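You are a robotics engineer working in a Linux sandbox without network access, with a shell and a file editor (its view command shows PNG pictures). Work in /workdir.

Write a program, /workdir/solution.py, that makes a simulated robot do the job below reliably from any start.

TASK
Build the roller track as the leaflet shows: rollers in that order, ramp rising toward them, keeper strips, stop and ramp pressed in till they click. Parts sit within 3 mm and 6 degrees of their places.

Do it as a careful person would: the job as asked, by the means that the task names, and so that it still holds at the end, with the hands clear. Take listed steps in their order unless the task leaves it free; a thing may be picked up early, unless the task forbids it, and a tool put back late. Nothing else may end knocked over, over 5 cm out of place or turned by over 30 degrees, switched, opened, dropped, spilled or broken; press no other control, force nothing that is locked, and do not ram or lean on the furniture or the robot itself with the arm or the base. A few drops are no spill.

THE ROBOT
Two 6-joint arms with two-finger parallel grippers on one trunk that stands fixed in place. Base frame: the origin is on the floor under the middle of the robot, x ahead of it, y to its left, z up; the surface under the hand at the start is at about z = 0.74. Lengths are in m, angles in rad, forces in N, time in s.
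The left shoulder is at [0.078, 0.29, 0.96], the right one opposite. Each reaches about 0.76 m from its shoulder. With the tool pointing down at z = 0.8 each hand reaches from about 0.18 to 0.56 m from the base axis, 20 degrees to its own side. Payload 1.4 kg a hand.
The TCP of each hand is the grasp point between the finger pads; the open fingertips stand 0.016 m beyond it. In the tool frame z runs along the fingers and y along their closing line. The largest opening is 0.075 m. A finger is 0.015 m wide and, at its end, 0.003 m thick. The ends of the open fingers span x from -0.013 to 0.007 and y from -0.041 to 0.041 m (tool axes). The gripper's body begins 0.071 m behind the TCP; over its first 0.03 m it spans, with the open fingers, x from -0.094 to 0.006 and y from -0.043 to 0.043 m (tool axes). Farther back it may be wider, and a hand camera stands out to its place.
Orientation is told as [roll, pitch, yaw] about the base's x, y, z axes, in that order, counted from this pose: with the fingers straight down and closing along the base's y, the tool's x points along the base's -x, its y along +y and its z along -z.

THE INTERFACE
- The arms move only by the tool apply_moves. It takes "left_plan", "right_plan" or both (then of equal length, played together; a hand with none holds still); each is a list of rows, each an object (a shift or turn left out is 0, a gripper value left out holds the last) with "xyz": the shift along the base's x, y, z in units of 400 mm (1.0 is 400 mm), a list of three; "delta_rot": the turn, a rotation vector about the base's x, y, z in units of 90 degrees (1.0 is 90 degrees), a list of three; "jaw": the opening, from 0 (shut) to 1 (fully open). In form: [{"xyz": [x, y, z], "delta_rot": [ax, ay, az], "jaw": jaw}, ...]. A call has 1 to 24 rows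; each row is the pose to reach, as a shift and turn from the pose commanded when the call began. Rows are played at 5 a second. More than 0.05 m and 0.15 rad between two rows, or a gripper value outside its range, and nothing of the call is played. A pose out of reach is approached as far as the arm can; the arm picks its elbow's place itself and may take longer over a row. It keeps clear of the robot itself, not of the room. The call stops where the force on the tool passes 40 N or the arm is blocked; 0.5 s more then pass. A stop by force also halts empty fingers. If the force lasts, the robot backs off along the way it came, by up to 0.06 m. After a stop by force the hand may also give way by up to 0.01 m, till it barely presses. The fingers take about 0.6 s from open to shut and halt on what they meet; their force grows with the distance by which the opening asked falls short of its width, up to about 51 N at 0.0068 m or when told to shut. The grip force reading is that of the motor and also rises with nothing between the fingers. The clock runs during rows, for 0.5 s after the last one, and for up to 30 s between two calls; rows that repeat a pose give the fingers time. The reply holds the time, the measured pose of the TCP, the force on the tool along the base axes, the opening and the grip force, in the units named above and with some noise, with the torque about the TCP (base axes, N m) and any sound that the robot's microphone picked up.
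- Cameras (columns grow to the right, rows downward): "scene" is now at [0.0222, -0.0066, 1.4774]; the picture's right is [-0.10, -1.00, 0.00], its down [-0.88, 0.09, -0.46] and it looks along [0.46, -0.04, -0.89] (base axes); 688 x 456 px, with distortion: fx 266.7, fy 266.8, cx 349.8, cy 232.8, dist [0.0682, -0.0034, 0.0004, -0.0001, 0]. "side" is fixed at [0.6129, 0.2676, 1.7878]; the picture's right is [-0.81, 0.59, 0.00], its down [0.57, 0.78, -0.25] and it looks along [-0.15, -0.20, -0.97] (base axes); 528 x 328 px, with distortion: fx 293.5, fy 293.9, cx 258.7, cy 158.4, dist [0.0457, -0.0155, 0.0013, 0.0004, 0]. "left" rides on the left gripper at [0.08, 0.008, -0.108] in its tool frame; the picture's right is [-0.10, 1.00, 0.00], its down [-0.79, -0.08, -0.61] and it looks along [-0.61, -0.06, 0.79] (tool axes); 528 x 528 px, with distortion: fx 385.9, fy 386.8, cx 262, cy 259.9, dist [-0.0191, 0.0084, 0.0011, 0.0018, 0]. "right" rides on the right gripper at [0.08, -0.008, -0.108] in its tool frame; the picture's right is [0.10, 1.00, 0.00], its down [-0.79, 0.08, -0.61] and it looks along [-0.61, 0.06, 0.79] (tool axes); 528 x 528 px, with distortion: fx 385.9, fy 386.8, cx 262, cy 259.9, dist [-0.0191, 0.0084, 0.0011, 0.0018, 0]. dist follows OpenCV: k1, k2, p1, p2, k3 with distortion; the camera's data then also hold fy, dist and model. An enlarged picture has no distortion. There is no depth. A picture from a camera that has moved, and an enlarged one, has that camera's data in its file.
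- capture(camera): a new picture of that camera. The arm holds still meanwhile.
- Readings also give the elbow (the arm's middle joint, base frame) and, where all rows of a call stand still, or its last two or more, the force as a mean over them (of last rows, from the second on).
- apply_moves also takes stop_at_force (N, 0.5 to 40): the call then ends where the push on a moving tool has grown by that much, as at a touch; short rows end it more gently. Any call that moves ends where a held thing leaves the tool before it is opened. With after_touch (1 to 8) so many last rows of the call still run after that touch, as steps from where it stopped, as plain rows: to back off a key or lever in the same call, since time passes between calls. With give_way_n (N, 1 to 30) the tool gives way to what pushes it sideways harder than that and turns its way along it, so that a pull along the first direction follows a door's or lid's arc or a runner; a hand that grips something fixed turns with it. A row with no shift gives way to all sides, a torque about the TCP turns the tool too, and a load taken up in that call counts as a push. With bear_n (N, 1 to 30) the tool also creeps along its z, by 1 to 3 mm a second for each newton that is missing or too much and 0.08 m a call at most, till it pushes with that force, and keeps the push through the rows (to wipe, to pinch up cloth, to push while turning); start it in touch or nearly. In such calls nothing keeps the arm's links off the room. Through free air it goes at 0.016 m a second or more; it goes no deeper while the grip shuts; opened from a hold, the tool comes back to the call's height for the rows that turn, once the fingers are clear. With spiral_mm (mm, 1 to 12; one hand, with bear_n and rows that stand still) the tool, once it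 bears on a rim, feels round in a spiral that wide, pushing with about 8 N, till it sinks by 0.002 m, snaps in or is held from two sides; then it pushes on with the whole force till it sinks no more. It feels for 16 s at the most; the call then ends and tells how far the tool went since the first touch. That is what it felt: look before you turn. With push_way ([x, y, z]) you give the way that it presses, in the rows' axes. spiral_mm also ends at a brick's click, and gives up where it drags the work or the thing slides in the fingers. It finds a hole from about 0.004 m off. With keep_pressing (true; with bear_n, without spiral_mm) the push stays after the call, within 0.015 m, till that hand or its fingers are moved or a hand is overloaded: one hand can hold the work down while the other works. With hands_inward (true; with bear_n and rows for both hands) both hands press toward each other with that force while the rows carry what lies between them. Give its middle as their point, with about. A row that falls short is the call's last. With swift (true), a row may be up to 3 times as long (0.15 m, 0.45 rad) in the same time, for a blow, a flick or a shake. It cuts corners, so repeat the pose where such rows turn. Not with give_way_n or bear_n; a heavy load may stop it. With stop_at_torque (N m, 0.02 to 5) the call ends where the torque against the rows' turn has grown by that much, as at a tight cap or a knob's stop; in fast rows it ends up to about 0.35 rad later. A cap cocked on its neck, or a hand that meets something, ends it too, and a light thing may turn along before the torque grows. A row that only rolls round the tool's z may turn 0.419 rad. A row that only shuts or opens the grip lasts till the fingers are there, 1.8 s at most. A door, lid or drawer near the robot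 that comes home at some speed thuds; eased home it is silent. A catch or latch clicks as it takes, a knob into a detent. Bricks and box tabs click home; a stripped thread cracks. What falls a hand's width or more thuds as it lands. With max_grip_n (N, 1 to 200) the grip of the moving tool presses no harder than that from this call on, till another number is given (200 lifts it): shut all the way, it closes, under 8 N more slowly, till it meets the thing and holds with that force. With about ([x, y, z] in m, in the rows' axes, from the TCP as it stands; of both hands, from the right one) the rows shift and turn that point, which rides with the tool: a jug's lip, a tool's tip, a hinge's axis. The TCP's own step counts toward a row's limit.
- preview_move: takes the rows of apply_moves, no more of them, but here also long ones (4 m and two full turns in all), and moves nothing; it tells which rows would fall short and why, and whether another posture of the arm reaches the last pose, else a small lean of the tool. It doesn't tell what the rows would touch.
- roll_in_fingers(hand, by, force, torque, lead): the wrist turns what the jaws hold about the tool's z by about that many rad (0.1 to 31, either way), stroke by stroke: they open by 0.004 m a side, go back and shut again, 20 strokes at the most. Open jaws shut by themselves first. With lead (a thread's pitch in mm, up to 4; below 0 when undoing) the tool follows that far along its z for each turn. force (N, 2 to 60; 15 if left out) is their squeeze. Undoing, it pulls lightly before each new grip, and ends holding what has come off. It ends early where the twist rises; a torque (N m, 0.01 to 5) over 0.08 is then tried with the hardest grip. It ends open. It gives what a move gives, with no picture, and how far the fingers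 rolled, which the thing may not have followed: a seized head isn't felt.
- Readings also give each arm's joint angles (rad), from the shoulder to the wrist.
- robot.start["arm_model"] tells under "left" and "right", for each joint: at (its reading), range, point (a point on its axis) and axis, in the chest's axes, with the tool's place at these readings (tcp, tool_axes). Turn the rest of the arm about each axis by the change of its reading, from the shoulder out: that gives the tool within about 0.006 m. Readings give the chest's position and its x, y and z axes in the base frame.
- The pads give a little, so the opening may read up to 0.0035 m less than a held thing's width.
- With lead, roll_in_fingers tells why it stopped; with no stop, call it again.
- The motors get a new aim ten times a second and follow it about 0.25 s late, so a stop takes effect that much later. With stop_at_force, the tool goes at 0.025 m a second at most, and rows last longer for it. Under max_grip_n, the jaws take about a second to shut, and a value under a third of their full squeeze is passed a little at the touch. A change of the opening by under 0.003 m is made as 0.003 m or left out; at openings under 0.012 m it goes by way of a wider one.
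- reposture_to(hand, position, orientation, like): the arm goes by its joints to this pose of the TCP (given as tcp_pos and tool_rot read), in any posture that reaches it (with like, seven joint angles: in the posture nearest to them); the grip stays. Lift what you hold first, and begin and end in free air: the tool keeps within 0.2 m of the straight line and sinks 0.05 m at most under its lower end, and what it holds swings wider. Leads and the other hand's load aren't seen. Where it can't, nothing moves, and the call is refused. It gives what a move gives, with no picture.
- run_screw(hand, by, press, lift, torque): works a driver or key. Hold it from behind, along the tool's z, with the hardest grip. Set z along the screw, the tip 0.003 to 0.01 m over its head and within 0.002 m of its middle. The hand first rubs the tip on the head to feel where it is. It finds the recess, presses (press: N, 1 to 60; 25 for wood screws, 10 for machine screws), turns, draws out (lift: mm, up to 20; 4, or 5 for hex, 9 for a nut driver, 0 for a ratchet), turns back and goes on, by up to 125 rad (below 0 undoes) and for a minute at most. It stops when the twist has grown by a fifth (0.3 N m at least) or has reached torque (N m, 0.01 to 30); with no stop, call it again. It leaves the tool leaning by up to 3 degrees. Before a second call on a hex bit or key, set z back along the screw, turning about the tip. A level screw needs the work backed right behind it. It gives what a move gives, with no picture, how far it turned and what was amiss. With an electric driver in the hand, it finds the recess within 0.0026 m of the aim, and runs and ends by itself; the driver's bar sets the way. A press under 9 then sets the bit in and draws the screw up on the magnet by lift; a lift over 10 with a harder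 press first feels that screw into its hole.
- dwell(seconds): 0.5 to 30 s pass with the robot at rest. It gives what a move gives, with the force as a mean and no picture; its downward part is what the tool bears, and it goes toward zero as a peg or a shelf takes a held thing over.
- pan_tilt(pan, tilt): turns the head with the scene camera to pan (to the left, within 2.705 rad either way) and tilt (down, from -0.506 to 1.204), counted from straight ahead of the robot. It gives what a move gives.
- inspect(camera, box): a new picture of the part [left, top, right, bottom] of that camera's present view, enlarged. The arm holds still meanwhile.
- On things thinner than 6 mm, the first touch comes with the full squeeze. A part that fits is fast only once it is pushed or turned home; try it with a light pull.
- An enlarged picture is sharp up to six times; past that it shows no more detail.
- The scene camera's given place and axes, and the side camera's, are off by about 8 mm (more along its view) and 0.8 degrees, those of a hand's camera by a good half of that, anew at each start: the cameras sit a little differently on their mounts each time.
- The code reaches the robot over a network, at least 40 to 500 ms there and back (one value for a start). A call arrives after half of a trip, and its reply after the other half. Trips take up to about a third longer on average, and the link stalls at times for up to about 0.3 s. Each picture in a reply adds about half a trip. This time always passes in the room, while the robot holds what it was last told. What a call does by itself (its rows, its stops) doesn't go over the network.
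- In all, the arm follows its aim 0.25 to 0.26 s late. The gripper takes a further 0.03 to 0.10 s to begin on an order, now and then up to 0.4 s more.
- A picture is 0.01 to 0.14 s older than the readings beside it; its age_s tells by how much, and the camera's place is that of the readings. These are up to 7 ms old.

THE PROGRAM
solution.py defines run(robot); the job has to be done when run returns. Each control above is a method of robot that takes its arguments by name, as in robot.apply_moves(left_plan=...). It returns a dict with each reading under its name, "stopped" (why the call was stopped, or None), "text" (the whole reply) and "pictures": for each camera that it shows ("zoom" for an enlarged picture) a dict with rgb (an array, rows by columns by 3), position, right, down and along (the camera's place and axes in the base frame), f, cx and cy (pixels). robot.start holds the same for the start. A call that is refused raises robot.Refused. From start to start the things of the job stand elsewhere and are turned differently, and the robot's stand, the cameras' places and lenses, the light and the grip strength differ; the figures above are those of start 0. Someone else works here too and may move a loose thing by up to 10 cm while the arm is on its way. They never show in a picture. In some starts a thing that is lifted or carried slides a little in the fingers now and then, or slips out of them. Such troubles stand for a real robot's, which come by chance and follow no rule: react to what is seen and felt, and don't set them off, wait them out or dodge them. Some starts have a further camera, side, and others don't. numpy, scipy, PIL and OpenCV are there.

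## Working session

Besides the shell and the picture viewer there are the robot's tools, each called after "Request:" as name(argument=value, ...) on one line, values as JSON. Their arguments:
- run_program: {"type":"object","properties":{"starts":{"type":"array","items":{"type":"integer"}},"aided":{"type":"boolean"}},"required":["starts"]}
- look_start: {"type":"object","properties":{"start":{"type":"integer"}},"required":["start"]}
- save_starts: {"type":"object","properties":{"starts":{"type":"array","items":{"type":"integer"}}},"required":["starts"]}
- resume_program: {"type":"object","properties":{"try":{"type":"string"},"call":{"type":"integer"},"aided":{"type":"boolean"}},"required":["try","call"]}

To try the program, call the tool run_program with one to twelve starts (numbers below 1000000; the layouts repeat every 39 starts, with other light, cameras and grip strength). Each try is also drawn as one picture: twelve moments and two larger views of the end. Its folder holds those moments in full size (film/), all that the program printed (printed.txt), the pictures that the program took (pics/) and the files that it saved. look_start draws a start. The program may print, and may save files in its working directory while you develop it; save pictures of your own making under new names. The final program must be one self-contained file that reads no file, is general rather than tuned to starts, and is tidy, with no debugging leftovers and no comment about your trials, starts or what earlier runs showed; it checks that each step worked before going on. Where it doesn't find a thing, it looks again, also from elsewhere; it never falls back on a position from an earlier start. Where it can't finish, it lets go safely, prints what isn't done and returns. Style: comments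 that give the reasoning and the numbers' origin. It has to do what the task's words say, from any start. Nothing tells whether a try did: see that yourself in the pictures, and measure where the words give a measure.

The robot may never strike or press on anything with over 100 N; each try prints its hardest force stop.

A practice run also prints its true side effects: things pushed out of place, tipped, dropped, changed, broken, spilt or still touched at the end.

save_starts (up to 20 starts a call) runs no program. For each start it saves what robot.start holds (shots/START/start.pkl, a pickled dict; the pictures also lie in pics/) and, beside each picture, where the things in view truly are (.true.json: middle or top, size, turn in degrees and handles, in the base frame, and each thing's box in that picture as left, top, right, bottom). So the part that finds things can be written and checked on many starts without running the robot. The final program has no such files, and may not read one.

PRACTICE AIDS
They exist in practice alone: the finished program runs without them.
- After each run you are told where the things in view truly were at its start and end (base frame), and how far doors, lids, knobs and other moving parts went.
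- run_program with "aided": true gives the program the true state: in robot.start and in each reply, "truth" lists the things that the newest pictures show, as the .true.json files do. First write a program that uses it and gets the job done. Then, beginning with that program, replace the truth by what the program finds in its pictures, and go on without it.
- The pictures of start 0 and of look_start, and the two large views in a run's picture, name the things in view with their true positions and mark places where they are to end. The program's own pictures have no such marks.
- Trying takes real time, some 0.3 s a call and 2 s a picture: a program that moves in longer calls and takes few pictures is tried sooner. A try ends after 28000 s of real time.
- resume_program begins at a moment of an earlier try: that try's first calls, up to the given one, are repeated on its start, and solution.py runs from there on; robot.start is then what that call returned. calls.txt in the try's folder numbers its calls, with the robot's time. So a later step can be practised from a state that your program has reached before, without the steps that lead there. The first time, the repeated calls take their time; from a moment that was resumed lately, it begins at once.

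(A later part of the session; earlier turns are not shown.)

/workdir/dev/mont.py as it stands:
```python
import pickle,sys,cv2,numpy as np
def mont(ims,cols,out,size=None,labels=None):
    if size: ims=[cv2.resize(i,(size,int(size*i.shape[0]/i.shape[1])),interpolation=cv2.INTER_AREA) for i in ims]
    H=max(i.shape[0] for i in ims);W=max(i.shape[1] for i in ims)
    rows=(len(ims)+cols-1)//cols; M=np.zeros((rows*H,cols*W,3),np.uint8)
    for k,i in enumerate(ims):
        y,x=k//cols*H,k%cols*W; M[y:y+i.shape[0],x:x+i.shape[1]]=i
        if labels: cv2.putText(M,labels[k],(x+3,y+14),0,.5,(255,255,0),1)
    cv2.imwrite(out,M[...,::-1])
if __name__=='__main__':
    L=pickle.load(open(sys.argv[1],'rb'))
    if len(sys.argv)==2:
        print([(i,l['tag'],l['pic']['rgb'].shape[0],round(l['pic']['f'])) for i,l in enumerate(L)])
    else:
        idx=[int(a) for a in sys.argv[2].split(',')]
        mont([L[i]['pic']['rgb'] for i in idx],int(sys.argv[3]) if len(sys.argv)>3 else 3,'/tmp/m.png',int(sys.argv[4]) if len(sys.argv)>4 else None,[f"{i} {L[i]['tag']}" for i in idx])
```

```bash
cd /workdir; cat src/65* src/70* src/75*
```

```text
# ---------------------------------------------------------------- planning

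NEVER = 1000.0
TIP_COSTS = np.array([NEVER, 8, 3, 1.2, 0.5, 0.1, 0])  # by the number of MARGINS kept
BODY_COSTS = np.array([NEVER, NEVER, 8, 4, 1.5, 0.4, 0])
SPARE = 0.008  # the fingers open this much wider than the part
HAND_HULL = make_gripper(FULL_GAP).hull
MEETINGS = {}  # tables of meeting_costs, which take seconds to work out


def carried(T, P):
    """The points P (n, 3), or a set for each pose, moved by each of the poses T."""
    return P @ T[:, :3, :3].transpose(0, 2, 1) + T[:, None, :3, 3]


def reach_costs(arm, T):
    leeway = arm.leeway(T)
    slant = np.arccos(np.clip(-T[..., 2, 2], -1, 1))
    return np.where(leeway > 0.06, 3 * np.clip(1 - leeway / 0.3, 0, 1) ** 2 + slant ** 2, NEVER)


def hand_costs(arm, terrain, T, width, spare=SPARE):
    """What it costs the arm to stand at the poses T and to open and shut there."""
    costs = reach_costs(arm, T)
    tip = np.tile(FINGER_POINTS[:, 2] > -0.012, 2)
    for step in ("body", "open", "shut"):
        i = np.flatnonzero(costs < NEVER)
        P = carried(T[i], BODY_POINTS if step == "body" else finger_points(width[i] + spare * (step == "open")))
        room, high = terrain.room(P), P[..., 2] - TABLE
        tips = tip if step != "body" else np.zeros(len(BODY_POINTS), bool)
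        cost = np.where(tips, TIP_COSTS[room] + NEVER * (high < -1.5 * MM), BODY_COSTS[room] + NEVER * (high < 0.005))
        costs[i] += cost.max(1, initial=0) * (0.5 if step != "body" else 1) + NEVER * (cost >= NEVER).any(1)
    return costs


class HandField:
    """Distance from a hand, looked up in a 3 mm grid."""
    LOW, STEP = np.array([-0.125, -0.09, -0.23]), 0.003
    grids = {}

    @classmethod
    def gap(cls, gap, P):
        key = round(gap / MM)
        if key not in cls.grids:
            solid = np.ones((88, 61, 93), bool)
            solid[tuple(np.round((np.vstack([make_gripper(gap).skin(0.003)]) - cls.LOW) / cls.STEP).astype(int).T)] = False
            cls.grids[key] = (distance_transform_edt(solid) * cls.STEP).astype(np.float32)
        grid = cls.grids[key]
        at = np.clip(((P - cls.LOW) / cls.STEP + 0.5).astype(np.int32), 0, np.array(grid.shape) - 1)
        return grid[at[..., 0], at[..., 1], at[..., 2]]


def meeting_costs(held, widths, taking, width):
    """What it costs for a second hand to take a part by `taking` while the first holds it, for each of `held`."""
    costs = np.zeros(len(held))
    P = np.vstack([finger_points(width + k * SPARE)[::4] for k in (0, 2)] + [BODY_POINTS[::3]])
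    P = apply(taking, np.vstack([P, P[P[:, 2] > 0] - 0.03 * UP]))  # with its way in
    for w in np.unique(widths):
        i = np.flatnonzero(widths == w)
        room = HandField.gap(w + SPARE, carried(np.linalg.inv(held[i]), P)).min(1)
        costs[i] = np.where(room > 0.007, 2 * np.clip(1 - room / 0.025, 0, 1), NEVER)
    return costs


def meeting_places(kind):
    """Poses in which one hand can offer a part to the other, well above the bench."""
    turns = [(yaw, pitch, roll) for yaw, pitch in ((0, 0), (0, -20), (0, 20), (25, 0), (-25, 0))
             for roll in (-45, 45, -20, 20, -70, 70)] + [(0, 0, 0), (90, 0, 0), (60, 0, 0), (-60, 0, 0)]
    for x in (0.32, 0.39):
        for yaw, pitch, roll in turns:
            for spin in range(0, 360, 180 if kind is KEEPER else 90):
                R = rot_z(yaw * DEG) @ rot_y(pitch * DEG) @ rot_x(roll * DEG) @ rot_z(spin * DEG)
                yield pose(R, [x, 0, TABLE + 0.12] - R @ kind.middle)


class Plan:
    """The cheapest ways to get a part to one of its goals: straight, by setting it down and taking
    it anew, or from hand to hand. A stop on the way is (what, the part's pose there, cost)."""

    def __init__(self, bench, part, goals):
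        self.arms, self.part, self.grasps = bench.arms, part, GRASPS[part.shape]
        self.terrain = bench.terrain(part)
        self.bench = bench
        self.stops = [("goal", T, 0.0) for T in goals]
        g = self.grasps
        self.takers = np.flatnonzero(g.square & (g.width < 0.02 if part.kind is KEEPER else True))
        self.costs = [self.stop_costs(arm, g.held, g.width, self.stops) for arm in self.arms]
        self.meet, self.wide = None, False

    def widen(self):
        """Takes in the stops on the way, for up to two changes of grip."""
        g, kind = self.grasps, self.part.kind
        more = [("rest", T, 5.0) for T in self.bench.resting_places(self.part, self.terrain)]
        if not kind.round:
            more += [("air", T, 5.0) for T in meeting_places(kind)]
        self.stops, self.wide = self.stops + more, True
        self.costs = [np.vstack([c, self.stop_costs(arm, g.held, g.width, more)]) for arm, c in zip(self.arms, self.costs)]
        self.meet = self.meetings(g.held, g.width)
        self.onward = [np.full((len(self.stops), len(self.takers)), NEVER)] * 2
        for _ in range(2):
            to_go = [self.to_go(k, self.costs[k], self.meet).min(0) for k in (0, 1)]
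            self.onward = [(c + g.cost + v)[:, self.takers] for c, v in zip(self.costs, to_go)]
        return self

    def meetings(self, held, widths):
        if self.part.kind.round:
            return None
        key = (self.part.shape, held.tobytes())
        if key not in MEETINGS:
            g = self.grasps
            MEETINGS[key] = np.array([meeting_costs(held, widths, g.at[i], g.width[i]) for i in self.takers]).T
        return MEETINGS[key]

    def stop_costs(self, arm, held, widths, stops):
        rows = []
        for what, T, cost in stops:
            tools = T @ held
            if what == "air":
                wrist = carried(tools, -WRIST_TO_TCP[None])[:, 0] - apply(T, self.part.kind.middle)
                low = carried(tools, HAND_HULL)[..., 2].min(1) < TABLE + 0.07
                rows.append(cost / 2 + reach_costs(arm, tools) + NEVER * (low | (wrist[:, 1] * SIDE[arm.hand] < 0.02)))
            else:
                # From an upright hand the camera sees best whether the part lies over its place.
                slanted = 8 * (1 + tools[:, 2, 2]) * (what == "goal")
                rows.append(cost / 2 + slanted + hand_costs(arm, self.terrain, tools, widths, SPARE / 2))
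        return np.reshape(rows, (len(stops), len(held)))

    def to_go(self, k, costs, meet):
        """For each stop and grasp of arm k, the cost of all that remains if that stop is next."""
        total = costs.copy()
        for s, (what, _, _) in enumerate(self.stops):
            if what == "rest":
                total[s] += min(self.onward[0][s].min(), self.onward[1][s].min())
            elif what == "air":
                good = self.onward[1 - k][s] < NEVER
                total[s] += (meet[:, good] + self.onward[1 - k][s, good]).min(1, initial=NEVER)
        return total

    def picks(self):
        """Cost of the whole way for each arm and grasp, from where the part lies."""
        g = self.grasps
        return np.array([hand_costs(arm, self.terrain, self.part.T @ g.at, g.span) + g.cost
                         + self.to_go(k, self.costs[k], self.meet).min(0) for k, arm in enumerate(self.arms)])

    def next_stop(self, arm):
        """For the part as the arm now holds it: cost, what, the part's pose there, and the other hand's grasp."""
        k, held, widths = self.arms.index(arm), inv(arm.grip)[None], np.array([arm.width])
        meet = None if self.meet is None else self.meetings(held, widths)
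        total = self.to_go(k, self.stop_costs(arm, held, widths, self.stops), meet)[:, 0]
        s = total.argmin()
        what, T, _ = self.stops[s]
        return total[s], what, T, self.takers[(meet[0] + self.onward[1 - k][s]).argmin()] if what == "air" else None


# ---------------------------------------------------------------- the bench as the robot knows it

PARTS = [KEEPER] * 4 + [ROLLERS["blue"]] + [ROLLERS["red"]] * 2 + [ROLLERS["white"]] * 5 + [CARTON_STOP, ENTRY_RAMP]


def tool_turn(yaw, out=0.0, lean=0.0):
    """Tool orientation by its yaw, its tilt away from the camera's side and its lean, in degrees."""
    return rot_z(yaw * DEG) @ rot_y(-out * DEG) @ rot_x(lean * DEG) @ DOWN


class Bench:
    def __init__(self, robot):
        self.link = Link(robot)
        self.arms = [Arm(self.link, hand) for hand in HANDS]
        self.tall = np.zeros(GRID, np.float32)
        self.fixtures, self.parts = [], []

    @property
    def things(self):
        """All that lies on the bench."""
        return self.fixtures + [p for p in self.parts if all(p is not arm.held for arm in self.arms)]

    @property
    def channel(self):
        return self.fixtures[0]

    def move_channel(self, T):
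        self.channel.T = T
        for part in self.parts:
            if part.seat is not None:
                part.T = T @ part.seat

    def other(self, arm):
        return self.arms[1 - self.arms.index(arm)]

    def terrain(self, *without):
        return Terrain(self.tall, [t for t in self.things if t not in without])

    def resting_places(self, part, terrain):
        """Where a part can be set down on its way: a roller in a free notch, others on free mat."""
        others = [t for t in self.things if t is not part]
        if part.kind.round:
            return [T @ twin for T in cradles([self.channel]) for twin in SPINS
                    if all(norm(t.middle - T[:3, 3]) > 0.03 for t in others if t.kind.round)]
        if part.kind is KEEPER:
            return []
        free = (terrain.maps[..., 0] < TABLE) & self.mat
        room = cv2.distanceTransform(free.astype(np.uint8), cv2.DIST_L2, 3)
        rows, cols = np.indices(GRID)
        places = []
        for x, y in ((0.33, 0.45), (0.33, 0.2), (0.3, 0), (0.33, -0.2), (0.33, -0.45)):
            r, c = cell(np.array([x, y]))
            merit = np.minimum(room, 70) - 0.25 * np.hypot(rows - r, cols - c)
            r, c = np.unravel_index(merit.argmax(), GRID)
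            if room[r, c] > 40:
                places += [pose(rot_z(yaw), [VIEW_X[1] - r * MM, VIEW_Y[1] - c * MM, TABLE]) @ rest
                           for yaw in np.arange(0, 360, 45) * DEG for rest in part.kind.rests[:2]]
        return places

    def park(self, arm):
        """Out of the scene camera's view and of the other arm's way."""
        side = SIDE[arm.hand]
        goal = pose(tool_turn(45 * side), [0.2, 0.52 * side, 1.0])
        if apart(arm.T, goal)[0] > 0.03:
            arm.travel(goal, self.terrain(), 0.03)

    def overview(self):
        """The bench from above: the scene camera's whole view, and seven enlarged parts of it."""
        for arm in self.arms:
            self.park(arm)
        whole = self.link.picture("scene")
        pictures = [whole]
        half = 0.31 * whole.f[0] * np.array([1, whole.size[1] / whole.size[0]])
        for x, y in [(0.29, y) for y in (0.47, 0.16, -0.16, -0.47)] + [(0.63, y) for y in (0.38, 0, -0.38)]:
            u = np.clip(whole.pixels(np.array([x, y, TABLE])), half + 1, whole.size - half - 1)
            pictures.append(self.link.picture("scene", np.r_[u - half, u + half]))
        return top_view(pictures)

    def survey(self):
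        self.link.call("pan_tilt", pan=0.0, tilt=1.0)
        view = self.overview()
        self.area, cards = bench_area(view)
        self.fixtures = find_fixtures(view, self.area)
        self.eye, self.mat = view.at, on_grid(view, self.area) > 0
        self.parts = find_parts(view, self.area, PARTS, self.fixtures)
        self.tall = tall_things(view, self.area, cards, self.things)
        return view

    def sight_poses(self, arm):
        """Views of the fixtures, with the wrist in all the ways that the work will need."""
        side = SIDE[arm.hand]
        ends = [apply(self.channel.T, [x, 0, 0.02]) for x in (-0.15, 0.15)]
        end, middle = max(ends, key=lambda p: p[1] * side), self.channel.middle
        rack, holder = [max((t.middle for t in self.fixtures if t.kind is kind), key=lambda p: p[1] * side, default=end)
                        for kind in (ROLLER_RACK, STRIP_HOLDER)]
        for point, yaw, out, lean, distance in (
                (end, -20, 0, 0, 0.36), (end, 0, 20, 0, 0.27), (end, 40, 0, -15, 0.28), (rack, 80, 0, 0, 0.27),
                (rack, 0, -10, 15, 0.28), (end, -50, -15, 0, 0.29), (end, -90, 0, 0, 0.25), (holder, -90, 0, 25, 0.26),
                (middle, -80, 25, 10, 0.26), (middle, -40, 10, -20, 0.27), (middle, -10, 30, 0, 0.25),
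                (end, 0, -10, 0, 0.25)):
            yield view_pose(arm, tool_turn(yaw * side, out, lean * side), point, distance)

    def calibrate(self):
        calibration = Calibration(self.arms, self.fixtures)
        terrain = self.terrain()
        for arm in self.arms:
            for gap in (0.02, FULL_GAP):
                arm.fingers(gap)
                note(arm.hand, "fingers", calibration.see_fingers(arm))
            for i, T in enumerate(self.sight_poses(arm)):
                T = moved(T, UP * max(0.0, terrain.shortfall(apply(T, hand_points(FULL_GAP))) + 0.055))
                if arm.leeway(T) > 0.08:
                    arm.travel(T, terrain, 0.055)
                    arm.settle(T, tries=1)
                    pic = arm.look()
                    pic.hand = own_hand(arm)
                    was = pic.at
                    r = calibration.see_fixtures(arm, pic, self.parts)
                    note(i, r, np.round(log_pose(inv(was) @ pic.at) * ([1e3] * 3 + [1 / DEG] * 3), 1))
                    keep("cal", pic, arm)
            self.park(arm)
        return calibration


# ---------------------------------------------------------------- close looks with a hand's camera

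def other_stances(part):
    """The other ways to lie that would cover about the same patch of mat."""
    kind, T = part.kind, part.T
    level = T[:3, np.argmin(np.abs(T[2, :3]))]
    frame = pose(rot_z(heading(level)), part.middle)
    P = apply(inv(frame) @ T, part.shape.hull)
    found = [T]
    for rest in kind.rests:
        for quarter in range(4):
            R = pose(rot_z(quarter * np.pi / 2)) @ rest
            S = frame @ shift(*(P.min(0) + P.max(0))[:2] / 2, P[:, 2].min()) @ R
            alike = np.abs(np.ptp(apply(R, part.shape.hull), axis=0) - np.ptp(P, axis=0))[:2].max() < 0.013
            if alike and all(apart(S, other @ twin)[1] > 30 * DEG for other in found for twin in kind.twins):
                found.append(S)
    return [] if kind.round else found[1:]


class Sight:
    """A picture of a hand's camera, and what can be measured in it."""

    def __init__(self, bench, arm):
        self.bench, self.arm, self.pic = bench, arm, arm.look()
        self.tool = arm.T
        other = bench.other(arm)
        self.hands = [own_hand(arm), (make_gripper(other.gap), inv(self.pic.at) @ other.T, 3 * MM)]

    def hiders(self, thing):
        things = self.bench.things + [self.arm.held] * (self.arm.held is not None)
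        return self.hands + hiders_in(self.pic, [t for t in things if t is not thing])

    def fit(self, thing, T, spread):
        """The thing's pose near T, and how well that explains the picture."""
        hiders = self.hiders(thing)
        fit = fit_shape(self.pic, thing.shape, inv(self.pic.at) @ T, spread, hiders)
        # From near by the edges tell more than the colour, which the hand's shadow changes.
        colour = 1.0 if thing.kind is TRACK else 0.3 + 0.7 * painted(self.pic, thing.kind, fit.T, hiders)[0]
        score = fit.share * colour - 0.002 * fit.strain
        return self.pic.at @ fit.T, score * min(1.0, fit.seen / 150)

    def loose(self, part):
        """Sets a lying part's pose right; tells whether it was found."""
        fits = []
        for k, T in enumerate([part.T] + other_stances(part)):
            T, score = self.fit(part, T, play(part.kind, T, [0.003, 0.003, 0.0009], np.array([2, 2, 3]) * DEG))
            fits.append((score - 0.04 * (k > 0), T))
        score, T = max(fits, key=lambda f: f[0])
        note(" loose", part.kind.name, np.round([f[0] for f in fits], 2), mmdeg(T @ inv(part.T) @ pose(None, part.middle))[3:], np.round((apply(T, part.kind.middle) - part.middle) * 1e3, 1))
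        keep("loose", self.pic, self.arm, items=[(part.kind.name, T)])
        if score > 0.35:
            part.T = T
        return score > 0.35

    def held(self):
        """Measures how the part sits in the fingers. It can slide and swing between the pads, not leave their plane."""
        arm, part, best = self.arm, self.arm.held, (0.0, None)
        slid = arm.grip @ inv(arm.meant)
        flat = pose(rot_y(log_rot(slid[:3, :3])[1]), slid[:3, 3] * [1, 0, 1]) @ arm.meant
        for k, (grip, shifts, turns) in enumerate(((flat, [1.5, 0.15, 1], [0.2, 2, 0.2]), (flat, [5, 0.2, 4], [0.3, 10, 0.3]),
                                                   (arm.grip, [4, 2, 4], [10, 8, 8]))):
            T = self.tool @ grip
            seen, score = self.fit(part, T, play(part.kind, T, np.multiply(shifts, MM), np.multiply(turns, DEG),
                                                 self.tool[:3, :3], apply(self.tool, [0, 0, 0.01])))
            best = max(best, (score - 0.04 * k, seen), key=lambda f: f[0])
            if best[0] > 0.6:
                break
        note(" held", "%.2f" % best[0], "gap %.1f" % (arm.gap * 1e3), best[1] is not None and mmdeg(shift(0, 0, -0.01) @ inv(self.tool) @ best[1] @ inv(arm.grip) @ shift(0, 0, 0.01)))
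        keep("held", self.pic, self.arm, items=[(part.kind.name, best[1] if best[1] is not None else T)])
        if best[0] > 0.3:
            arm.grip = inv(self.tool) @ best[1]
        part.T = self.tool @ arm.grip
        return best[0] > 0.3

    def channel(self, seat):
        """Where a seat in the channel lies as this arm sees it, or None; the channel's pose follows."""
        channel = self.bench.channel
        T = channel.T
        spread = play(TRACK, T, [0.002, 0.002, 0.001], np.array([0.3, 0.3, 0.5]) * DEG, pivot=(T @ seat)[:3, 3])
        T, score = self.fit(channel, T, spread)
        note(" channel", "%.2f" % score, mmdeg(inv(channel.T @ shift(*seat[:3, 3])) @ T @ shift(*seat[:3, 3])))
        LOG[-1].setdefault("items", []).append(("channel", T))
        if score < 0.5:
            return None
        R, p = rot_z(heading(T[:3, 0])), (T @ seat)[:3, 3]
        self.bench.move_channel(pose(R, [*(p - R @ seat[:3, 3])[:2], TABLE]))
        return T @ seat
```

```bash
cd /workdir; cat src/80* dev/dbg.py dev/x_5.py dev/x_1.py dev/build.sh dev/sub.py dev/show.py dev/t_plan.py dev/offline.py
```

```text
# ---------------------------------------------------------------- taking, passing and putting parts

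class Fitting:
    """How a part goes into its seat (mm). rim: the height over the seat at which it can first catch;
    drop: where it is let go; outward: its aim's shift off the channel's middle; top: where it is pressed."""

    def __init__(self, rim, drop, search, outward=0.0, top=None):
        self.rim, self.drop, self.outward, self.top = rim * MM, drop * MM, outward * MM, top
        self.search = np.array([*search, 0]) * MM


FITS = {ROLLER: Fitting(14, 0, (1, 0.5)), STRIP: Fitting(29, 3, (1, 0.5), 0.9, 39),
        STOP: Fitting(29, 4, (0.7, 0.4), top=71), RAMP: Fitting(29, 10, (0.7, 0.4), top=37)}
SEARCH = [(0, 0, 0)] * 4 + [(x, y, 0) for x, y in ((0, 1), (0, -1), (1, 0), (-1, 0), (1, 1), (-1, -1), (0, 2), (0, -2))]


def clear_of(terrain, T, points):
    """The tool's pose straight above T in which these points of it are clear of everything."""
    return moved(T, UP * max(0.0, terrain.shortfall(apply(T, points))))


class Handler:
    def __init__(self, bench):
        self.bench, self.arms = bench, bench.arms

    def close_on(self, arm, part, grasps, i):
        arm.fingers(0.0)
        note(" gap %.1f of %.1f force %.0f" % (arm.gap * 1e3, grasps.width[i] * 1e3, arm.read("finger_force")))
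        # The pads give by up to 3.5 mm.
        if not grasps.width[i] - 0.005 < arm.gap < grasps.span[i] + 0.003:
            raise Trouble(f"the fingers missed the {part.kind.name}")
        arm.held, arm.width = part, grasps.width[i]
        arm.grip = arm.meant = inv(grasps.held[i])

    def check_hold(self, arm):
        sight = Sight(self.bench, arm)
        if arm.gap < arm.width - 0.005 or not sight.held():
            raise Trouble(f"the {arm.held.kind.name} slipped")
        return sight

    def pick(self, plan):
        bench, part, g = self.bench, plan.part, plan.grasps
        chosen = None
        for _ in range(4):
            costs = plan.picks()
            if costs.min() >= NEVER:
                raise Trouble(f"no way to take the {part.kind.name}")
            if chosen and costs[chosen] < costs.min() + 0.8 and apart(part.T @ g.at[i], T)[1] < 20 * DEG:
                break
            k, i = chosen = np.unravel_index(costs.argmin(), costs.shape)
            arm, T = self.arms[k], part.T @ g.at[i]
            note("pick", part.kind.name, arm.hand, "cost %.1f" % costs.min(), describe(part.kind, i))
            bench.park(bench.other(arm))
            hover = moved(clear_of(bench.terrain(), T, hand_points(FULL_GAP)), 0.012 * UP)
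            arm.travel(moved(hover, RUN_UP * UP), bench.terrain(), jaw=FULL_GAP)
            arm.settle(hover, tries=1)
            if not Sight(bench, arm).loose(part):
                raise Trouble(f"the {part.kind.name} is not where it was")
        T, gap = part.T @ g.at[i], min(g.span[i] + SPARE, FULL_GAP)
        start = clear_of(bench.terrain(), T, hand_points(gap))
        arm.fingers(gap)
        arm.settle(start)
        arm.glide(start, T)
        note(" down", np.round((arm.T - T)[:3, 3] * 1e3, 1))
        if apart(arm.T, T)[0] > 0.004:
            raise Trouble(f"the fingers met something beside the {part.kind.name}")
        self.close_on(arm, part, g, i)
        arm.nudge(0.045 * UP, 5)
        self.check_hold(arm)
        return arm

    def hand_over(self, giver, T, grasps, i):
        bench, part, taker = self.bench, giver.held, self.bench.other(giver)
        terrain = bench.terrain()
        giver.travel(T @ inv(giver.grip), terrain)
        giver.settle(T @ inv(giver.grip), tries=1)
        self.check_hold(giver)
        at = part.T @ grasps.at[i]
        back = -at[:3, 2]
        taker.travel(moved(at, 0.12 * back), terrain, jaw=min(grasps.width[i] + 3 * SPARE, FULL_GAP))
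        taker.settle(moved(at, 0.04 * back), back=back, tries=1)
        if not Sight(bench, taker).loose(part):
            raise Trouble(f"the {part.kind.name} doesn't show to the other hand")
        at = part.T @ grasps.at[i]
        start = moved(at, 0.022 * back)
        taker.settle(start, back=back)
        taker.glide(start, at)
        note(" in", np.round((taker.T - at)[:3, 3] * 1e3, 1))
        self.close_on(taker, part, grasps, i)
        giver.fingers(min(giver.width + 2 * SPARE, FULL_GAP))
        giver.held = None
        giver.nudge(-0.1 * giver.T[:3, 2], 6)
        bench.park(giver)
        self.check_hold(taker)
        return taker

    def line_up(self, arm, goal, seat):
        """Holds the part just above its goal and gives that goal as a picture shows it, with the part."""
        for _ in range(3):
            T = goal @ inv(arm.grip)
            points = np.vstack([hand_points(arm.gap), apply(arm.grip, arm.held.kind.skin)])
            above = clear_of(self.bench.terrain(), T, points)
            if apart(arm.T, above)[0] > 0.05:
                arm.travel(moved(above, RUN_UP * UP), self.bench.terrain())
            arm.settle(above, tries=2)
            sight = self.check_hold(arm)
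            if seat is not None:
                goal = sight.channel(seat)
                if goal is None:
                    raise Trouble("the channel is not where it was")
            far, turn = apart(T, goal @ inv(arm.grip))
            if far < 0.003 and turn < 2 * DEG:
                break
        return goal, (above - T)[2, 3]

    def let_go(self, arm, spare=SPARE):
        part = arm.held
        part.T = arm.T @ arm.grip
        arm.fingers(arm.width + spare)
        arm.held = None
        arm.nudge(0.04 * UP, 6)

    def sink(self, arm, T, rim, lift):
        """Lowers the part to T in short stages; gives how far above T it got stuck (0: it didn't)."""
        levels = list(np.arange(rim - 0.006, 0.002, -0.007)) + [0.0, -0.005]
        arm.approach(moved(T, levels[0] * UP), run=lift + 0.012 - levels[0])
        for level, lower in zip(levels, levels[1:] + [None]):
            high = (arm.T - T)[2, 3]
            note("   sink %.0f" % (level * 1e3), np.round((arm.T - T)[:3, 3] * 1e3, 1), arm.read("ft_force"))
            if high < 0.0025:
                return 0.0
            # Friction alone leaves the hand up to 7 mm short of its aim.
            if high - level > 0.009 or lower is None:
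                return high
            arm.glide(moved(T, level * UP), moved(T, lower * UP), 0.004)

    def insert(self, arm, seat):
        """Puts the part into its seat. The fits leave 0.4 mm a side, and the hand lands that far off by
        chance; so a part that comes down on a rim is lifted and brought again, a little beside."""
        part, fit = arm.held, FITS[arm.held.shape]
        outward = np.array([0, np.sign(seat[1, 3]), 0]) * fit.outward
        for attempt, beside in enumerate(SEARCH):
            aim = moved(seat, outward + np.multiply(beside, fit.search) + fit.drop * UP)
            if attempt % 3 == 0:
                goal, lift = self.line_up(arm, self.bench.channel.T @ aim, aim)
                channel = goal @ inv(aim)
            T = channel @ aim @ inv(arm.grip)
            stuck = self.sink(arm, T, fit.rim - fit.drop, lift)
            if not stuck:
                break
            arm.learn(moved(T, stuck * UP))
            arm.glide(moved(T, (stuck - 0.009) * UP), moved(T, lift * UP))
        else:
            raise Trouble(f"the {part.kind.name} doesn't go in")
        note("inserted", attempt)
        self.let_go(arm, SPARE * 0.6)
        part.T = self.bench.channel.T @ (shift(*seat[:3, 3]) if part.kind.round else seat)
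        arm.fingers(max(arm.gap, 0.04))
        if not Sight(self.bench, arm).loose(part):
            raise Trouble(f"the {part.kind.name} is not in its seat")
        note("seated off", mmdeg(inv(self.bench.channel.T @ (shift(*seat[:3, 3]) if part.kind.round else seat)) @ part.T))

    def set_down(self, arm, goal):
        goal, lift = self.line_up(arm, goal, None)
        self.sink(arm, goal @ inv(arm.grip), 0.006, lift)
        self.let_go(arm)

    def press(self, part):
        """Presses a part home with the shut fingertips; tells whether it snapped."""
        bench, fit = self.bench, FITS[part.shape]
        tools = np.array([part.T @ pose(rot_z(yaw)) @ tool_on(fit.top * UP, Y, -UP) for yaw in np.arange(4) * np.pi / 2])
        costs = np.array([hand_costs(arm, bench.terrain(part), tools, np.zeros(len(tools)), 0) for arm in self.arms])
        k, i = np.unravel_index(costs.argmin(), costs.shape)
        arm, T = self.arms[k], tools[i]
        note("press", part.kind.name, arm.hand, np.round(costs, 1))
        bench.park(bench.other(arm))
        above = moved(T, 0.012 * UP)
        arm.travel(moved(above, RUN_UP * UP), bench.terrain(), jaw=0.0)
        arm.settle(above)
        snaps, depth, at = bench.link.snaps, 0.01, above
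        while bench.link.snaps == snaps and depth < 0.12:
            at, was = moved(T, -depth * UP), at
            arm.glide(was, at, 0.005)
            force = norm(arm.read("ft_force"))
            note("   press %.0f" % (depth * 1e3), np.round((arm.T - T)[:3, 3] * 1e3, 1), arm.read("ft_force"))
            if force > 33:
                break
            depth += np.clip((34 - force) * depth / max(force, 5) / 2, 0.003, 0.012)
        arm.glide(at, moved(above, 0.02 * UP), 0.004)
        return bench.link.snaps > snaps

    def move(self, part, seats):
        """Takes a part a stage toward one of the seats."""
        bench, fit = self.bench, FITS[part.shape]
        seats = [seat @ twin for seat in seats for twin in part.kind.twins]
        plan = Plan(bench, part, [bench.channel.T @ moved(seat, fit.drop * UP) for seat in seats])
        if plan.picks().min() > 6:
            plan.widen()
        arm = self.pick(plan)
        while True:
            cost, what, T, i = plan.next_stop(arm)
            if cost >= NEVER and not plan.wide:
                plan.widen()
                continue
            note("next", what, "cost %.1f" % cost, np.round(T[:3, 3], 3), describe(part.kind, i) if i is not None else "")
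            if cost >= NEVER:
                raise Trouble(f"no way on for the {part.kind.name}")
            if what != "air":
                break
            arm = self.hand_over(arm, T, plan.grasps, i)
        if what == "goal":
            seat = moved(inv(bench.channel.T) @ T, -fit.drop * UP)
            self.insert(arm, seat)
            part.seat = shift(*seat[:3, 3]) if part.kind.round else seat
            bench.move_channel(bench.channel.T)
        elif part.kind.round:
            self.insert(arm, inv(bench.channel.T) @ T)
        else:
            self.set_down(arm, T)
import pickle,traceback
np.set_printoptions(precision=4,suppress=True,linewidth=200)
LOG=[]; NOTES=[]; HOOK={}; CNT=[None]
KINDS={k.name:k for k in list(ROLLERS.values())+[KEEPER,CARTON_STOP,ENTRY_RAMP,TRACK,ROLLER_RACK,STRIP_HOLDER]}
def note(*a):
    NOTES.append(' '.join(str(x) for x in a)); open('notes.txt','a').write(NOTES[-1]+'\n')
def keep(tag,pic,arm=None,**k):
    if tag not in('cal',): note('   #%d'%len(LOG),tag,'call',CNT[0] and CNT[0].n)
    LOG.append(dict(tag=tag,rgb=cv2.imencode('.png',pic.rgb)[1],f=pic.f,c=pic.c,dist=pic.dist,told=pic.told,at=pic.at,q=getattr(pic,'q',None),camera=pic.camera,gap=arm and arm.gap,mount=arm and arm.mount,**k))
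def dump(**k): pickle.dump(dict(log=LOG,**k),open('log.pkl','wb'))
def mmdeg(T): return np.round(log_pose(T)*([1e3]*3+[1/DEG]*3),1)
def describe(k,i):
    g=GRASPS[k.shape]; H=g.held[i]; A=g.at[i]
    return 'w%.0f tip%s dir%s lean%.0f'%(g.width[i]*1e3,np.round(apply(H,[0,0,TIP])*1e3).astype(int),np.round(H[:3,2],2),apart(A,H)[1]/DEG)
class Counter:
    def __init__(s,robot,n=0): s.r=robot; s.n=n; s.start=robot.start; s.Refused=robot.Refused; s.truth=None; CNT[0]=s
    def __getattr__(s,name):
        def f(**k):
            s.n+=1; r=getattr(s.r,name)(**k); s.truth=r.get('truth',s.truth)
            extra=[l for l in r.get('text','').split('\n') if name not in('capture','inspect') and not l.startswith(('time_s','left_','right_','chest','head ')) and l.strip()]
            extra=[l for l in extra if not l.startswith(('Played','truth')) and 'joints allow' not in l and not l.startswith('stops so far')]
            if extra: note('   >>',s.n,name,' | '.join(extra)[:300])
            return r
        return f
def checkpoint(b,tag):
    b.link.call('dwell',seconds=0.5); n=CNT[0].n
    pk=lambda t:(t.kind.name,t.T,t.score,{k:v for k,v in t.__dict__.items() if k not in('kind','shape','T','score')})
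    S=dict(n=n,arms=[dict({k:v for k,v in a.__dict__.items() if k not in('link','held')},held=b.parts.index(a.held) if a.held else None) for a in b.arms],
           fixtures=[pk(t) for t in b.fixtures],parts=[pk(t) for t in b.parts],rest={k:v for k,v in b.__dict__.items() if k not in('link','arms','fixtures','parts')})
    import gzip; pickle.dump(S,gzip.open('cp_%s.pkl'%tag,'wb',1)); note('CHECKPOINT',tag,'call',n,'t',b.link.last['time_s'])
def restore(robot,f):
    import gzip; S=pickle.load(gzip.open(f,'rb')); b=Bench(Counter(robot,S['n'])); b.__dict__.update(S['rest'])
    def un(t): x=Thing(KINDS[t[0]],t[1],t[2]); x.__dict__.update(t[3]); return x
    b.fixtures=[un(t) for t in S['fixtures']]; b.parts=[un(t) for t in S['parts']]
    for a,d in zip(b.arms,S['arms']): a.__dict__.update(d); a.lag=LAG.copy(); a.held=None if d['held'] is None else b.parts[d['held']]
    return b
def truth(name,near=None):
    T=[t for t in CNT[0].truth or [] if name in t['name']]
    if near is not None and T: T=[min(T,key=lambda t:norm(np.subtract(t['centre'],near)))]
    return [(t['centre'],t['yaw'],t['tilt']) for t in T]
def run(robot):
    b=restore(robot,'/workdir/runs/014_start0/cp_rollers.pkl'); t0=time.time()
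    try:
        h=Handler(b)
        seats=[shift(x*MM,y*MM,3*MM) for x in(-103,103) for y in(-28,28)]
        for n,p in enumerate(sorted([p for p in b.parts if p.kind is KEEPER],key=lambda p:-p.T[2,2])):
            while p.seat is None: h.move(p,[S for S in seats if all(u.seat is None or norm((u.seat-S)[:3,3])>.01 for u in b.parts)])
            note('TRUTH',truth('strip',p.middle),truth('channel'),np.round(p.middle,4))
            note('SNAP',h.press(p),truth('strip',p.middle),truth('channel'))
            if n%2: checkpoint(b,'strips%d'%(n+1))
        for kind,S in((ENTRY_RAMP,shift(.222,0,.003)),(CARTON_STOP,shift(-.225,0,.003))):
            p=[p for p in b.parts if p.kind is kind][0]
            while p.seat is None: h.move(p,[S])
            note('TRUTH',truth(kind.name,p.middle),truth('channel'),np.round(p.middle,4))
            note('SNAP',h.press(p),truth(kind.name,p.middle),truth('channel'))
        for a in b.arms: b.park(a)
    except Exception: note(traceback.format_exc()); print('failed')
    finally: print('time',b.link.last['time_s'],time.time()-t0); dump()
def run(robot):
    b=Bench(Counter(robot)); t0=time.time()
    try:
        keep('view',b.survey()); b.calibrate(); checkpoint(b,'cal'); h=Handler(b)
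        for name,k in (('blue',7),('red',1),('red',4)):
            p=[p for p in b.parts if p.kind is ROLLERS[name] and p.seat is None][0]
            while p.seat is None: h.move(p,[shift(NOTCHES[k]*MM,0,.025)])
            note('TRUTH',truth('roller',p.middle),truth('channel'),np.round(p.middle,4))
        checkpoint(b,'three')
    except Exception: note(traceback.format_exc()); print('failed')
    finally: print('time',b.link.last['time_s'],time.time()-t0); dump()
#!/bin/bash
# build.sh [experiment.py]: src/* (+ experiment, which may redefine run) -> solution.py
cd /workdir; cat src/*.py > solution.py
for f in "$@"; do printf '\n\n' >> solution.py; cat $f >> solution.py; done
python3 -c "import ast;ast.parse(open('solution.py').read())"
def sub(f,a,b,n=1):
    f=f if f.startswith('/') else __import__('glob').glob('/workdir/src/'+f+'*')[0] if f[0].isdigit() else '/workdir/'+f
    s=open(f).read(); assert a in s,(f,a); open(f,'w').write(s.replace(a,b) if n==0 else s.replace(a,b,n))
def between(f,a,b,new):
    f=__import__('glob').glob('/workdir/src/'+f+'*')[0]
    s=open(f).read(); i=s.index(a); j=s.index(b,i) if b else len(s); open(f,'w').write(s[:i]+new+s[j:])
# show.py start|dir [tags/indices] [cols] [size]: kept pictures with their 'items' overlaid
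exec(open('/workdir/dev/lib.py').read())
d=sys.argv[1] if '/' in sys.argv[1] else lastrun(sys.argv[1]); D=pickle.load(open(d+'/log.pkl','rb')); L=D['log']
if len(sys.argv)==2: print(' '.join(f"{i}:{l['tag']}" for i,l in enumerate(L))); sys.exit()
idx=[]
for a in sys.argv[2].split(','):
    if ':' in a: x,y=a.split(':'); idx+=list(range(len(L)))[int(x or 0):int(y) if y else None]
    elif a.lstrip('-').isdigit(): idx.append(int(a)%len(L))
    else: idx+=[i for i,l in enumerate(L) if l['tag'].startswith(a)]
ims=[]; size=int(sys.argv[4]) if len(sys.argv)>4 else 528
for i in idx:
    l=L[i]; p=unkeep(l); items=[(KINDS[n].shape,inv(p.at)@T) for n,T in l.get('items',[])]
    hid=[]
    if l.get('mount') is not None: g=make_gripper(l['gap']); del g.planes[-1]; hid=[(g,inv(l['mount']),0)]
    ims.append(overlay(p,items,hid,scale=size/p.size[0],gam=.75,step=6))
mont(ims,int(sys.argv[3]) if len(sys.argv)>3 else 3,'/tmp/m.png',None,[f"{i} {L[i]['tag']}" for i in idx])
exec(open('/workdir/dev/offline.py').read())
def seats(kind):
    if kind is KEEPER: return [shift(x*MM,y*MM,3*MM) for x in(-103,103) for y in(-28,28)]
    return [shift(-225*MM,0,3*MM)] if kind is CARTON_STOP else [shift(222*MM,0,3*MM)]
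def story(b,p,goals):
    t0=time.time(); goals=[T@w for T in goals for w in p.kind.twins]
    plan=Plan(b,p,goals); c=plan.picks()
    if c.min()>6: c=plan.widen().picks()
    k,i=np.unravel_index(c.argmin(),c.shape); g=plan.grasps; out='%s %s cost %.1f: %s[%s]'%(p.kind.name,np.round(p.middle[:2],2),c.min(),HANDS[k][0],describe(p.kind,i))
    while c.min()<NEVER:
        a=b.arms[k]; a.grip=inv(g.held[i]); a.width=g.width[i]; cost,what,T,j=plan.next_stop(a); out+=' > %s%s'%(what,np.round(T[:2,3],2))
        if what!='air': out+=' slant %.0f'%(np.arccos(-(T@g.held[i])[2,2])/DEG); break
        k,i=1-k,j; out+=' %s[%s]'%(HANDS[k][0],describe(p.kind,i))
        if len(out)>600: break
    print(out,'%.1fs'%(time.time()-t0)); return c.min(),(T if c.min()<NEVER else None)
if __name__=='__main__':
  for s in map(int,sys.argv[1:]):
    b=layout(s); C=b.channel.T; print('start',s)
    R=[p for p in b.parts if p.kind.round]
    for p,k in zip(sorted(R,key=lambda p:['b','r','w'].index(p.kind.name[0])),(7,1,4,0,2,3,5,6)):
        T=C@shift(NOTCHES[k]*MM,0,.025); story(b,p,[T]); p.T=T
    for p,S in zip(sorted([p for p in b.parts if p.kind is KEEPER],key=lambda p:-p.T[2,2]),seats(KEEPER)): story(b,p,[C@S]); p.T=C@S
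    for p in b.parts:
        if p.kind in(CARTON_STOP,ENTRY_RAMP): story(b,p,[C@seats(p.kind)[0]]); p.T=C@seats(p.kind)[0]
exec(open('/workdir/dev/layouts.py').read().split("if __name__")[0])
NM={'track channel':'channel','plain roller':'white roller','brake roller':'red roller','entry roller':'blue roller','keeper strip':'keeper strip','carton stop':'stop','entry ramp':'ramp'}
class Fake:
    def __init__(s,k): s.start=pickle.load(open(f'/workdir/shots/{k}/start.pkl','rb'))
def true_thing(t):
    k=KINDS[NM[t['name']]]; a=t['tilt']*DEG
    R=rot_z(t['yaw']*DEG)@{KEEPER:rot_x(a),CARTON_STOP:rot_y(a),ENTRY_RAMP:rot_y(-a)}.get(k,np.eye(3))
    return Thing(k,pose(R,t['centre']-R@k.middle))
def layout(s):
    b=Bench(Fake(s)); T=[true_thing(t) for t in things(s) if t['name'] in NM]; R=np.array([t.middle for t in T if t.kind.round]); x0=R[:,0].min()-.305; y0=(R[:,1].max()+R[:,1].min())/2
    b.fixtures=[t for t in T if t.kind is TRACK]+[Thing(k,shift(x0+x,y0+y*j,TABLE)) for k,x,y in((ROLLER_RACK,.404,.335),(STRIP_HOLDER,.515,.135)) for j in(1,-1)]
    b.parts=[t for t in T if t.kind is not TRACK]
    for p in b.parts:
        lo=apply(p.T,p.shape.hull)[:,2].min()-TABLE
        if lo<.0012: p.T=moved(p.T,-lo*UP)
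    far=max(x0+.68,max(apply(p.T,p.shape.hull)[:,0].max() for p in b.parts)+.02); x=VIEW_X[1]-np.arange(GRID[0])*MM
    b.tall[:]=np.where(x>far,TABLE+np.minimum(4*(x-far),TALL),0)[:,None]; b.mat=np.zeros(GRID,bool); b.mat[(x>x0+.19)&(x<far),200:-200]=True
    return b
def describe(k,i):
    g=GRASPS[k.shape]; H=g.held[i]; A=g.at[i]
    return 'w%.0f tip%s dir%s lean%.0f'%(g.width[i]*1e3,np.round(apply(H,[0,0,TIP])*1e3).astype(int),np.round(H[:3,2],2),apart(A,H)[1]/DEG)
```

```bash
cd /workdir; ls runs; head -70 runs/017_start0/notes.txt | cut -c1-200; cat dev/lib.py; cat dev/layouts.py
```

```text
003_start0
004_start0
005_start0
005_start13
005_start8
006_start0
007_start0
008_start0
009_start1
009_start11
009_start21
009_start28
009_start29
009_start3
009_start32
009_start36
009_start37
009_start7
010_start0
010_start13
011_start0
012_start0
013_start0
014_start0
015_start0
016_start0
017_start0
pick keeper strip right cost 0.8 w13 tip[ 0  0 31] dir[ 0.17  0.   -0.98] lean0
  settle right 0 [ 0.3  0.6 -0.2] 0.20
 loose keeper strip [0.82 0.41] [-0.3  2.7 -0. ] [-0.5 -0.8  0.8]
   #0 loose call 395
  settle right 0 [-0.6 -0.2  0.4] 0.22
 down [ 0.5  0.4 -0.4]
 gap 12.2 of 13.2 force 52
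 held 0.75 gap 12.2 [-0.5 -0.2 -1.2 -0.1  0.1  0.1]
   #1 held call 401
next goal cost 0.7 [ 0.339 -0.066  0.746] 
  settle right 1 [-0.  -0.3  0.6] 0.06
 held 0.71 gap 12.2 [ 0.   0.2  0.1 -0.  -0.1  0.1]
   #2 held call 406
 channel 0.85 [-0.2  0.1  0.2  0.2  0.3  0. ]
   sink 20 [-0.6  0.2 19.2] [ 0.8 -0.9  0.7]
   sink 13 [-0.5  0.3 12.3] [ 0.1 -0.6  0.2]
   sink 6 [-0.2  0.3  6.9] [ 1.5 -0.5  2.5]
   sink 0 [-0.1 -0.1  5.1] [-0.5 -1.1  4.5]
   sink -5 [-0.1 -0.8  2.7] [-0.3 -2.2  6.3]
   sink 20 [-0.4 -0.6 19.3] [ 2.   1.  -0.2]
   sink 13 [-0.6 -0.7 12.7] [1.  0.2 0.4]
   sink 6 [-0.1  0.2  6.1] [ 0.  -0.9  0.4]
   sink 0 [0.4 0.2 3.5] [ 0.4 -1.6  3.9]
   sink -5 [0.4 0.2 3.1] [-0.5 -2.3  6.7]
   sink 20 [-0.4 -0.5 19.2] [ 0.   0.1 -0.3]
   sink 13 [-0.5 -0.  12.7] [ 0.2 -0.4  1. ]
   sink 6 [0.  0.4 6.6] [-0.3 -0.1  0.3]
   sink 0 [0.2 0.4 3.1] [-0.2 -1.2  5. ]
   sink -5 [0.2 0.4 2.9] [-0.5 -0.4  8. ]
  settle right 0 [0.  0.2 1.6] 0.58
 held 0.72 gap 11.9 [ 0.2 -0.   0.4 -0.  -2.9 -0. ]
   #3 held call 426
 channel 0.84 [ 0.4 -0.   0.1  0.2 -0.  -0.1]
  settle right 1 [ 0.4  0.  -0.3] 0.25
 held 0.70 gap 11.9 [ 0.4  0.  -0.3 -0.1 -0.  -0. ]
   #4 held call 429
 channel 0.81 [-0.4 -0.   0.3  0.1  0.2  0.1]
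   sink 20 [-0.7  0.5 20.2] [0.  0.1 0.3]
   sink 13 [ 0.   1.1 12.5] [0.6 0.4 0.3]
   sink 6 [-0.5  0.7  8. ] [ 0.2 -1.1  2.5]
   sink 0 [-0.4  0.4  6.8] [-0.3 -0.8  6.8]
   sink -5 [ 0.1 -0.8  2.7] [-1.3 -1.8  6.2]
   sink 20 [-0.5  0.5 19.9] [-0.8 -0.2  1. ]
   sink 13 [-0.4  0.3 12.6] [-0.2 -0.1  0.4]
   sink 6 [0.1 0.6 6.1] [-0.9 -0.5  0.3]
   sink 0 [-0.2  1.   3.8] [ 0.  -0.2  2. ]
   sink -5 [-0.1  1.   3. ] [-0.3 -0.1  7.9]
   sink 20 [ 0.4  0.7 20.7] [1.  0.3 0.2]
   sink 13 [-0.4  0.8 12.7] [0.5 0.  0.4]
   sink 6 [0.7 0.9 6.7] [ 0.5 -0.9  1.1]
   sink 0 [0.7 0.3 3.1] [ 0.3 -1.9  3.2]
   sink -5 [0.7 0.3 2.7] [-1.5 -1.2  7.7]
  settle right 0 [-0.1 -0.4  0.1] 0.26
 held 0.75 gap 11.9 [-0.1 -0.1 -0.4  0.  -3.1 -0. ]
   #5 held call 449
 channel 0.82 [-0.  -0.2  0.1  0.2  0.  -0.2]
  settle right 0 [-0.6 -0.5 -0.2] 0.23
 held 0.72 gap 11.9 [-0.1 -0.  -0.4  0.  -0.2  0. ]
   #6 held call 451
 channel 0.82 [0.2 0.1 0.1 0.3 0.  0. ]
   sink 20 [ 0.5  0.8 19.8] [ 0.6 -0.7  0.2]
   sink 13 [-0.1  0.3 13.1] [ 0.7  0.5 -0.3]
   sink 6 [0.2 0.5 8.2] [ 0.5 -1.   2.8]
   sink 0 [0.5 0.2 7. ] [ 0.4 -1.8  4. ]
   sink -5 [ 0.2 -1.1  2.9] [0.2 0.2 4.3]
   sink 20 [ 0.5  0.7 20.1] [ 0.3 -1.1  0. ]
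   sink 13 [-0.2  0.4 12.7] [0.4 0.6 0.9]
   sink 6 [0.2 0.9 6.9] [0.5 0.7 0.3]
   sink 0 [0.4 1.  4.7] [ 0.4 -1.6  2.8]
   sink -5 [0.4 1.1 4.2] [-0.2 -1.1  6.7]
import glob,pickle,sys,json
sys.path.insert(0,'/workdir/dev')
for _f in sorted(glob.glob('/workdir/src/*.py')): exec(compile(open(_f).read(),_f,'exec'))
from mont import mont
np.set_printoptions(precision=4,suppress=True,linewidth=170)
def overlay(pic,items,hiders=(),scale=1,gam=1.,step=5):
    im=cv2.resize((255*(pic.rgb/255.)**gam).astype(np.uint8),None,fx=scale,fy=scale,interpolation=cv2.INTER_CUBIC)
    for k,(sh,T) in enumerate(items):
        P,D,w,_=outline(pic,sh,T,hiders,step/scale)
        for u in pic.project(apply(T,P)):
            u=(u+.5)*scale-.5; cv2.circle(im,(int(round(u[0]*8)),int(round(u[1]*8))),5,[(255,0,255),(0,255,0),(0,255,255)][k%3],-1,cv2.LINE_AA,3)
    return im
def loadpic(f):
    p=json.load(open(f+'.json')); p['rgb']=cv2.imread(f+'.png')[...,::-1].copy(); return p
def lastrun(s): return sorted(glob.glob(f'/workdir/runs/*_start{s}'))[-1]
def unkeep(l):
    t=l['told']; p=Picture(dict(rgb=cv2.imdecode(l['rgb'],1),f=l['f'][0],fy=l['f'][1],cx=l['c'][0],cy=l['c'][1],dist=l['dist'],position=t[:3,3],right=t[:3,0],down=t[:3,1],along=t[:3,2]),l['camera']); p.at=l['at']; p.q=l['q']; return p
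KINDS={k.name:k for k in list(ROLLERS.values())+[KEEPER,CARTON_STOP,ENTRY_RAMP,TRACK,ROLLER_RACK,STRIP_HOLDER]}
exec(open('/workdir/dev/lib.py').read())
def things(s):
    T=[]
    for c in ('side','scene','left','right'):
        for t in json.load(open(f'/workdir/shots/{s}/pics/000_{c}.true.json'))['things']:
            if not any(u['name']==t['name'] and norm(np.subtract(u['centre'],t['centre']))<.004 for u in T): T.append(t)
    return T
if __name__=='__main__':
  ims=[];K=300
  for s in range(39):
    im=np.full((190,312,3),255,np.uint8); px=lambda x,y:(int(156-(y+.05)*K),int(190-(x-.17)*K))
    T=things(s); R=[t['centre'] for t in T if 'roller' in t['name']]; x0=min(r[0] for r in R)-.305; y0=(max(r[1] for r in R)+min(r[1] for r in R))/2
    for k in(1,-1):
        for r,c in((.534,(150,220,150)),(.69,(220,220,150))): cv2.circle(im,px(.06,.3*k),int(r*K),c,1)
        cv2.rectangle(im,px(x0+.472,y0+k*.135-.085),px(x0+.558,y0+k*.135+.085),(200,200,200),-1)
    for t in T:
        c=np.array(t['centre']); a=t['yaw']*DEG; n=t['name']; sx,sy,sz=t['size']; col=(0,0,0)
        if 'strip' in n: col=(255,120,0) if t['tilt']>20 else (255,0,0); sy=.038 if t['tilt']>20 else .013
        if 'stop' in n: col=(200,200,0); sx=.07
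        if 'ramp' in n: sx=.041
        if 'channel' in n: col=(0,0,255)
        if 'roller' in n: col=(120,120,120)
        P=[px(*(c[:2]+rot_z(a)[:2,:2]@[i*sx/2,j*sy/2])) for i,j in((1,1),(1,-1),(-1,-1),(-1,1))]; cv2.polylines(im,[np.array(P)],True,col,1,cv2.LINE_AA)
        if 'strip' in n and t['tilt']>20: cv2.putText(im,'%d/%d'%(t['tilt'],round(c[2]*1e3-740)),px(c[0],c[1]+.05),0,.3,(0,0,0),1)
        if 'channel' in n: cv2.circle(im,px(*(c[:2]+rot_z(a)[:2,:2]@[-.225,0])),3,(200,200,0),-1)
    cv2.putText(im,str(s),(2,14),0,.5,(0,0,0),1); cv2.rectangle(im,(0,0),(311,189),(0,0,0)); ims.append(im)
  mont(ims,5,'/tmp/m.png')
```

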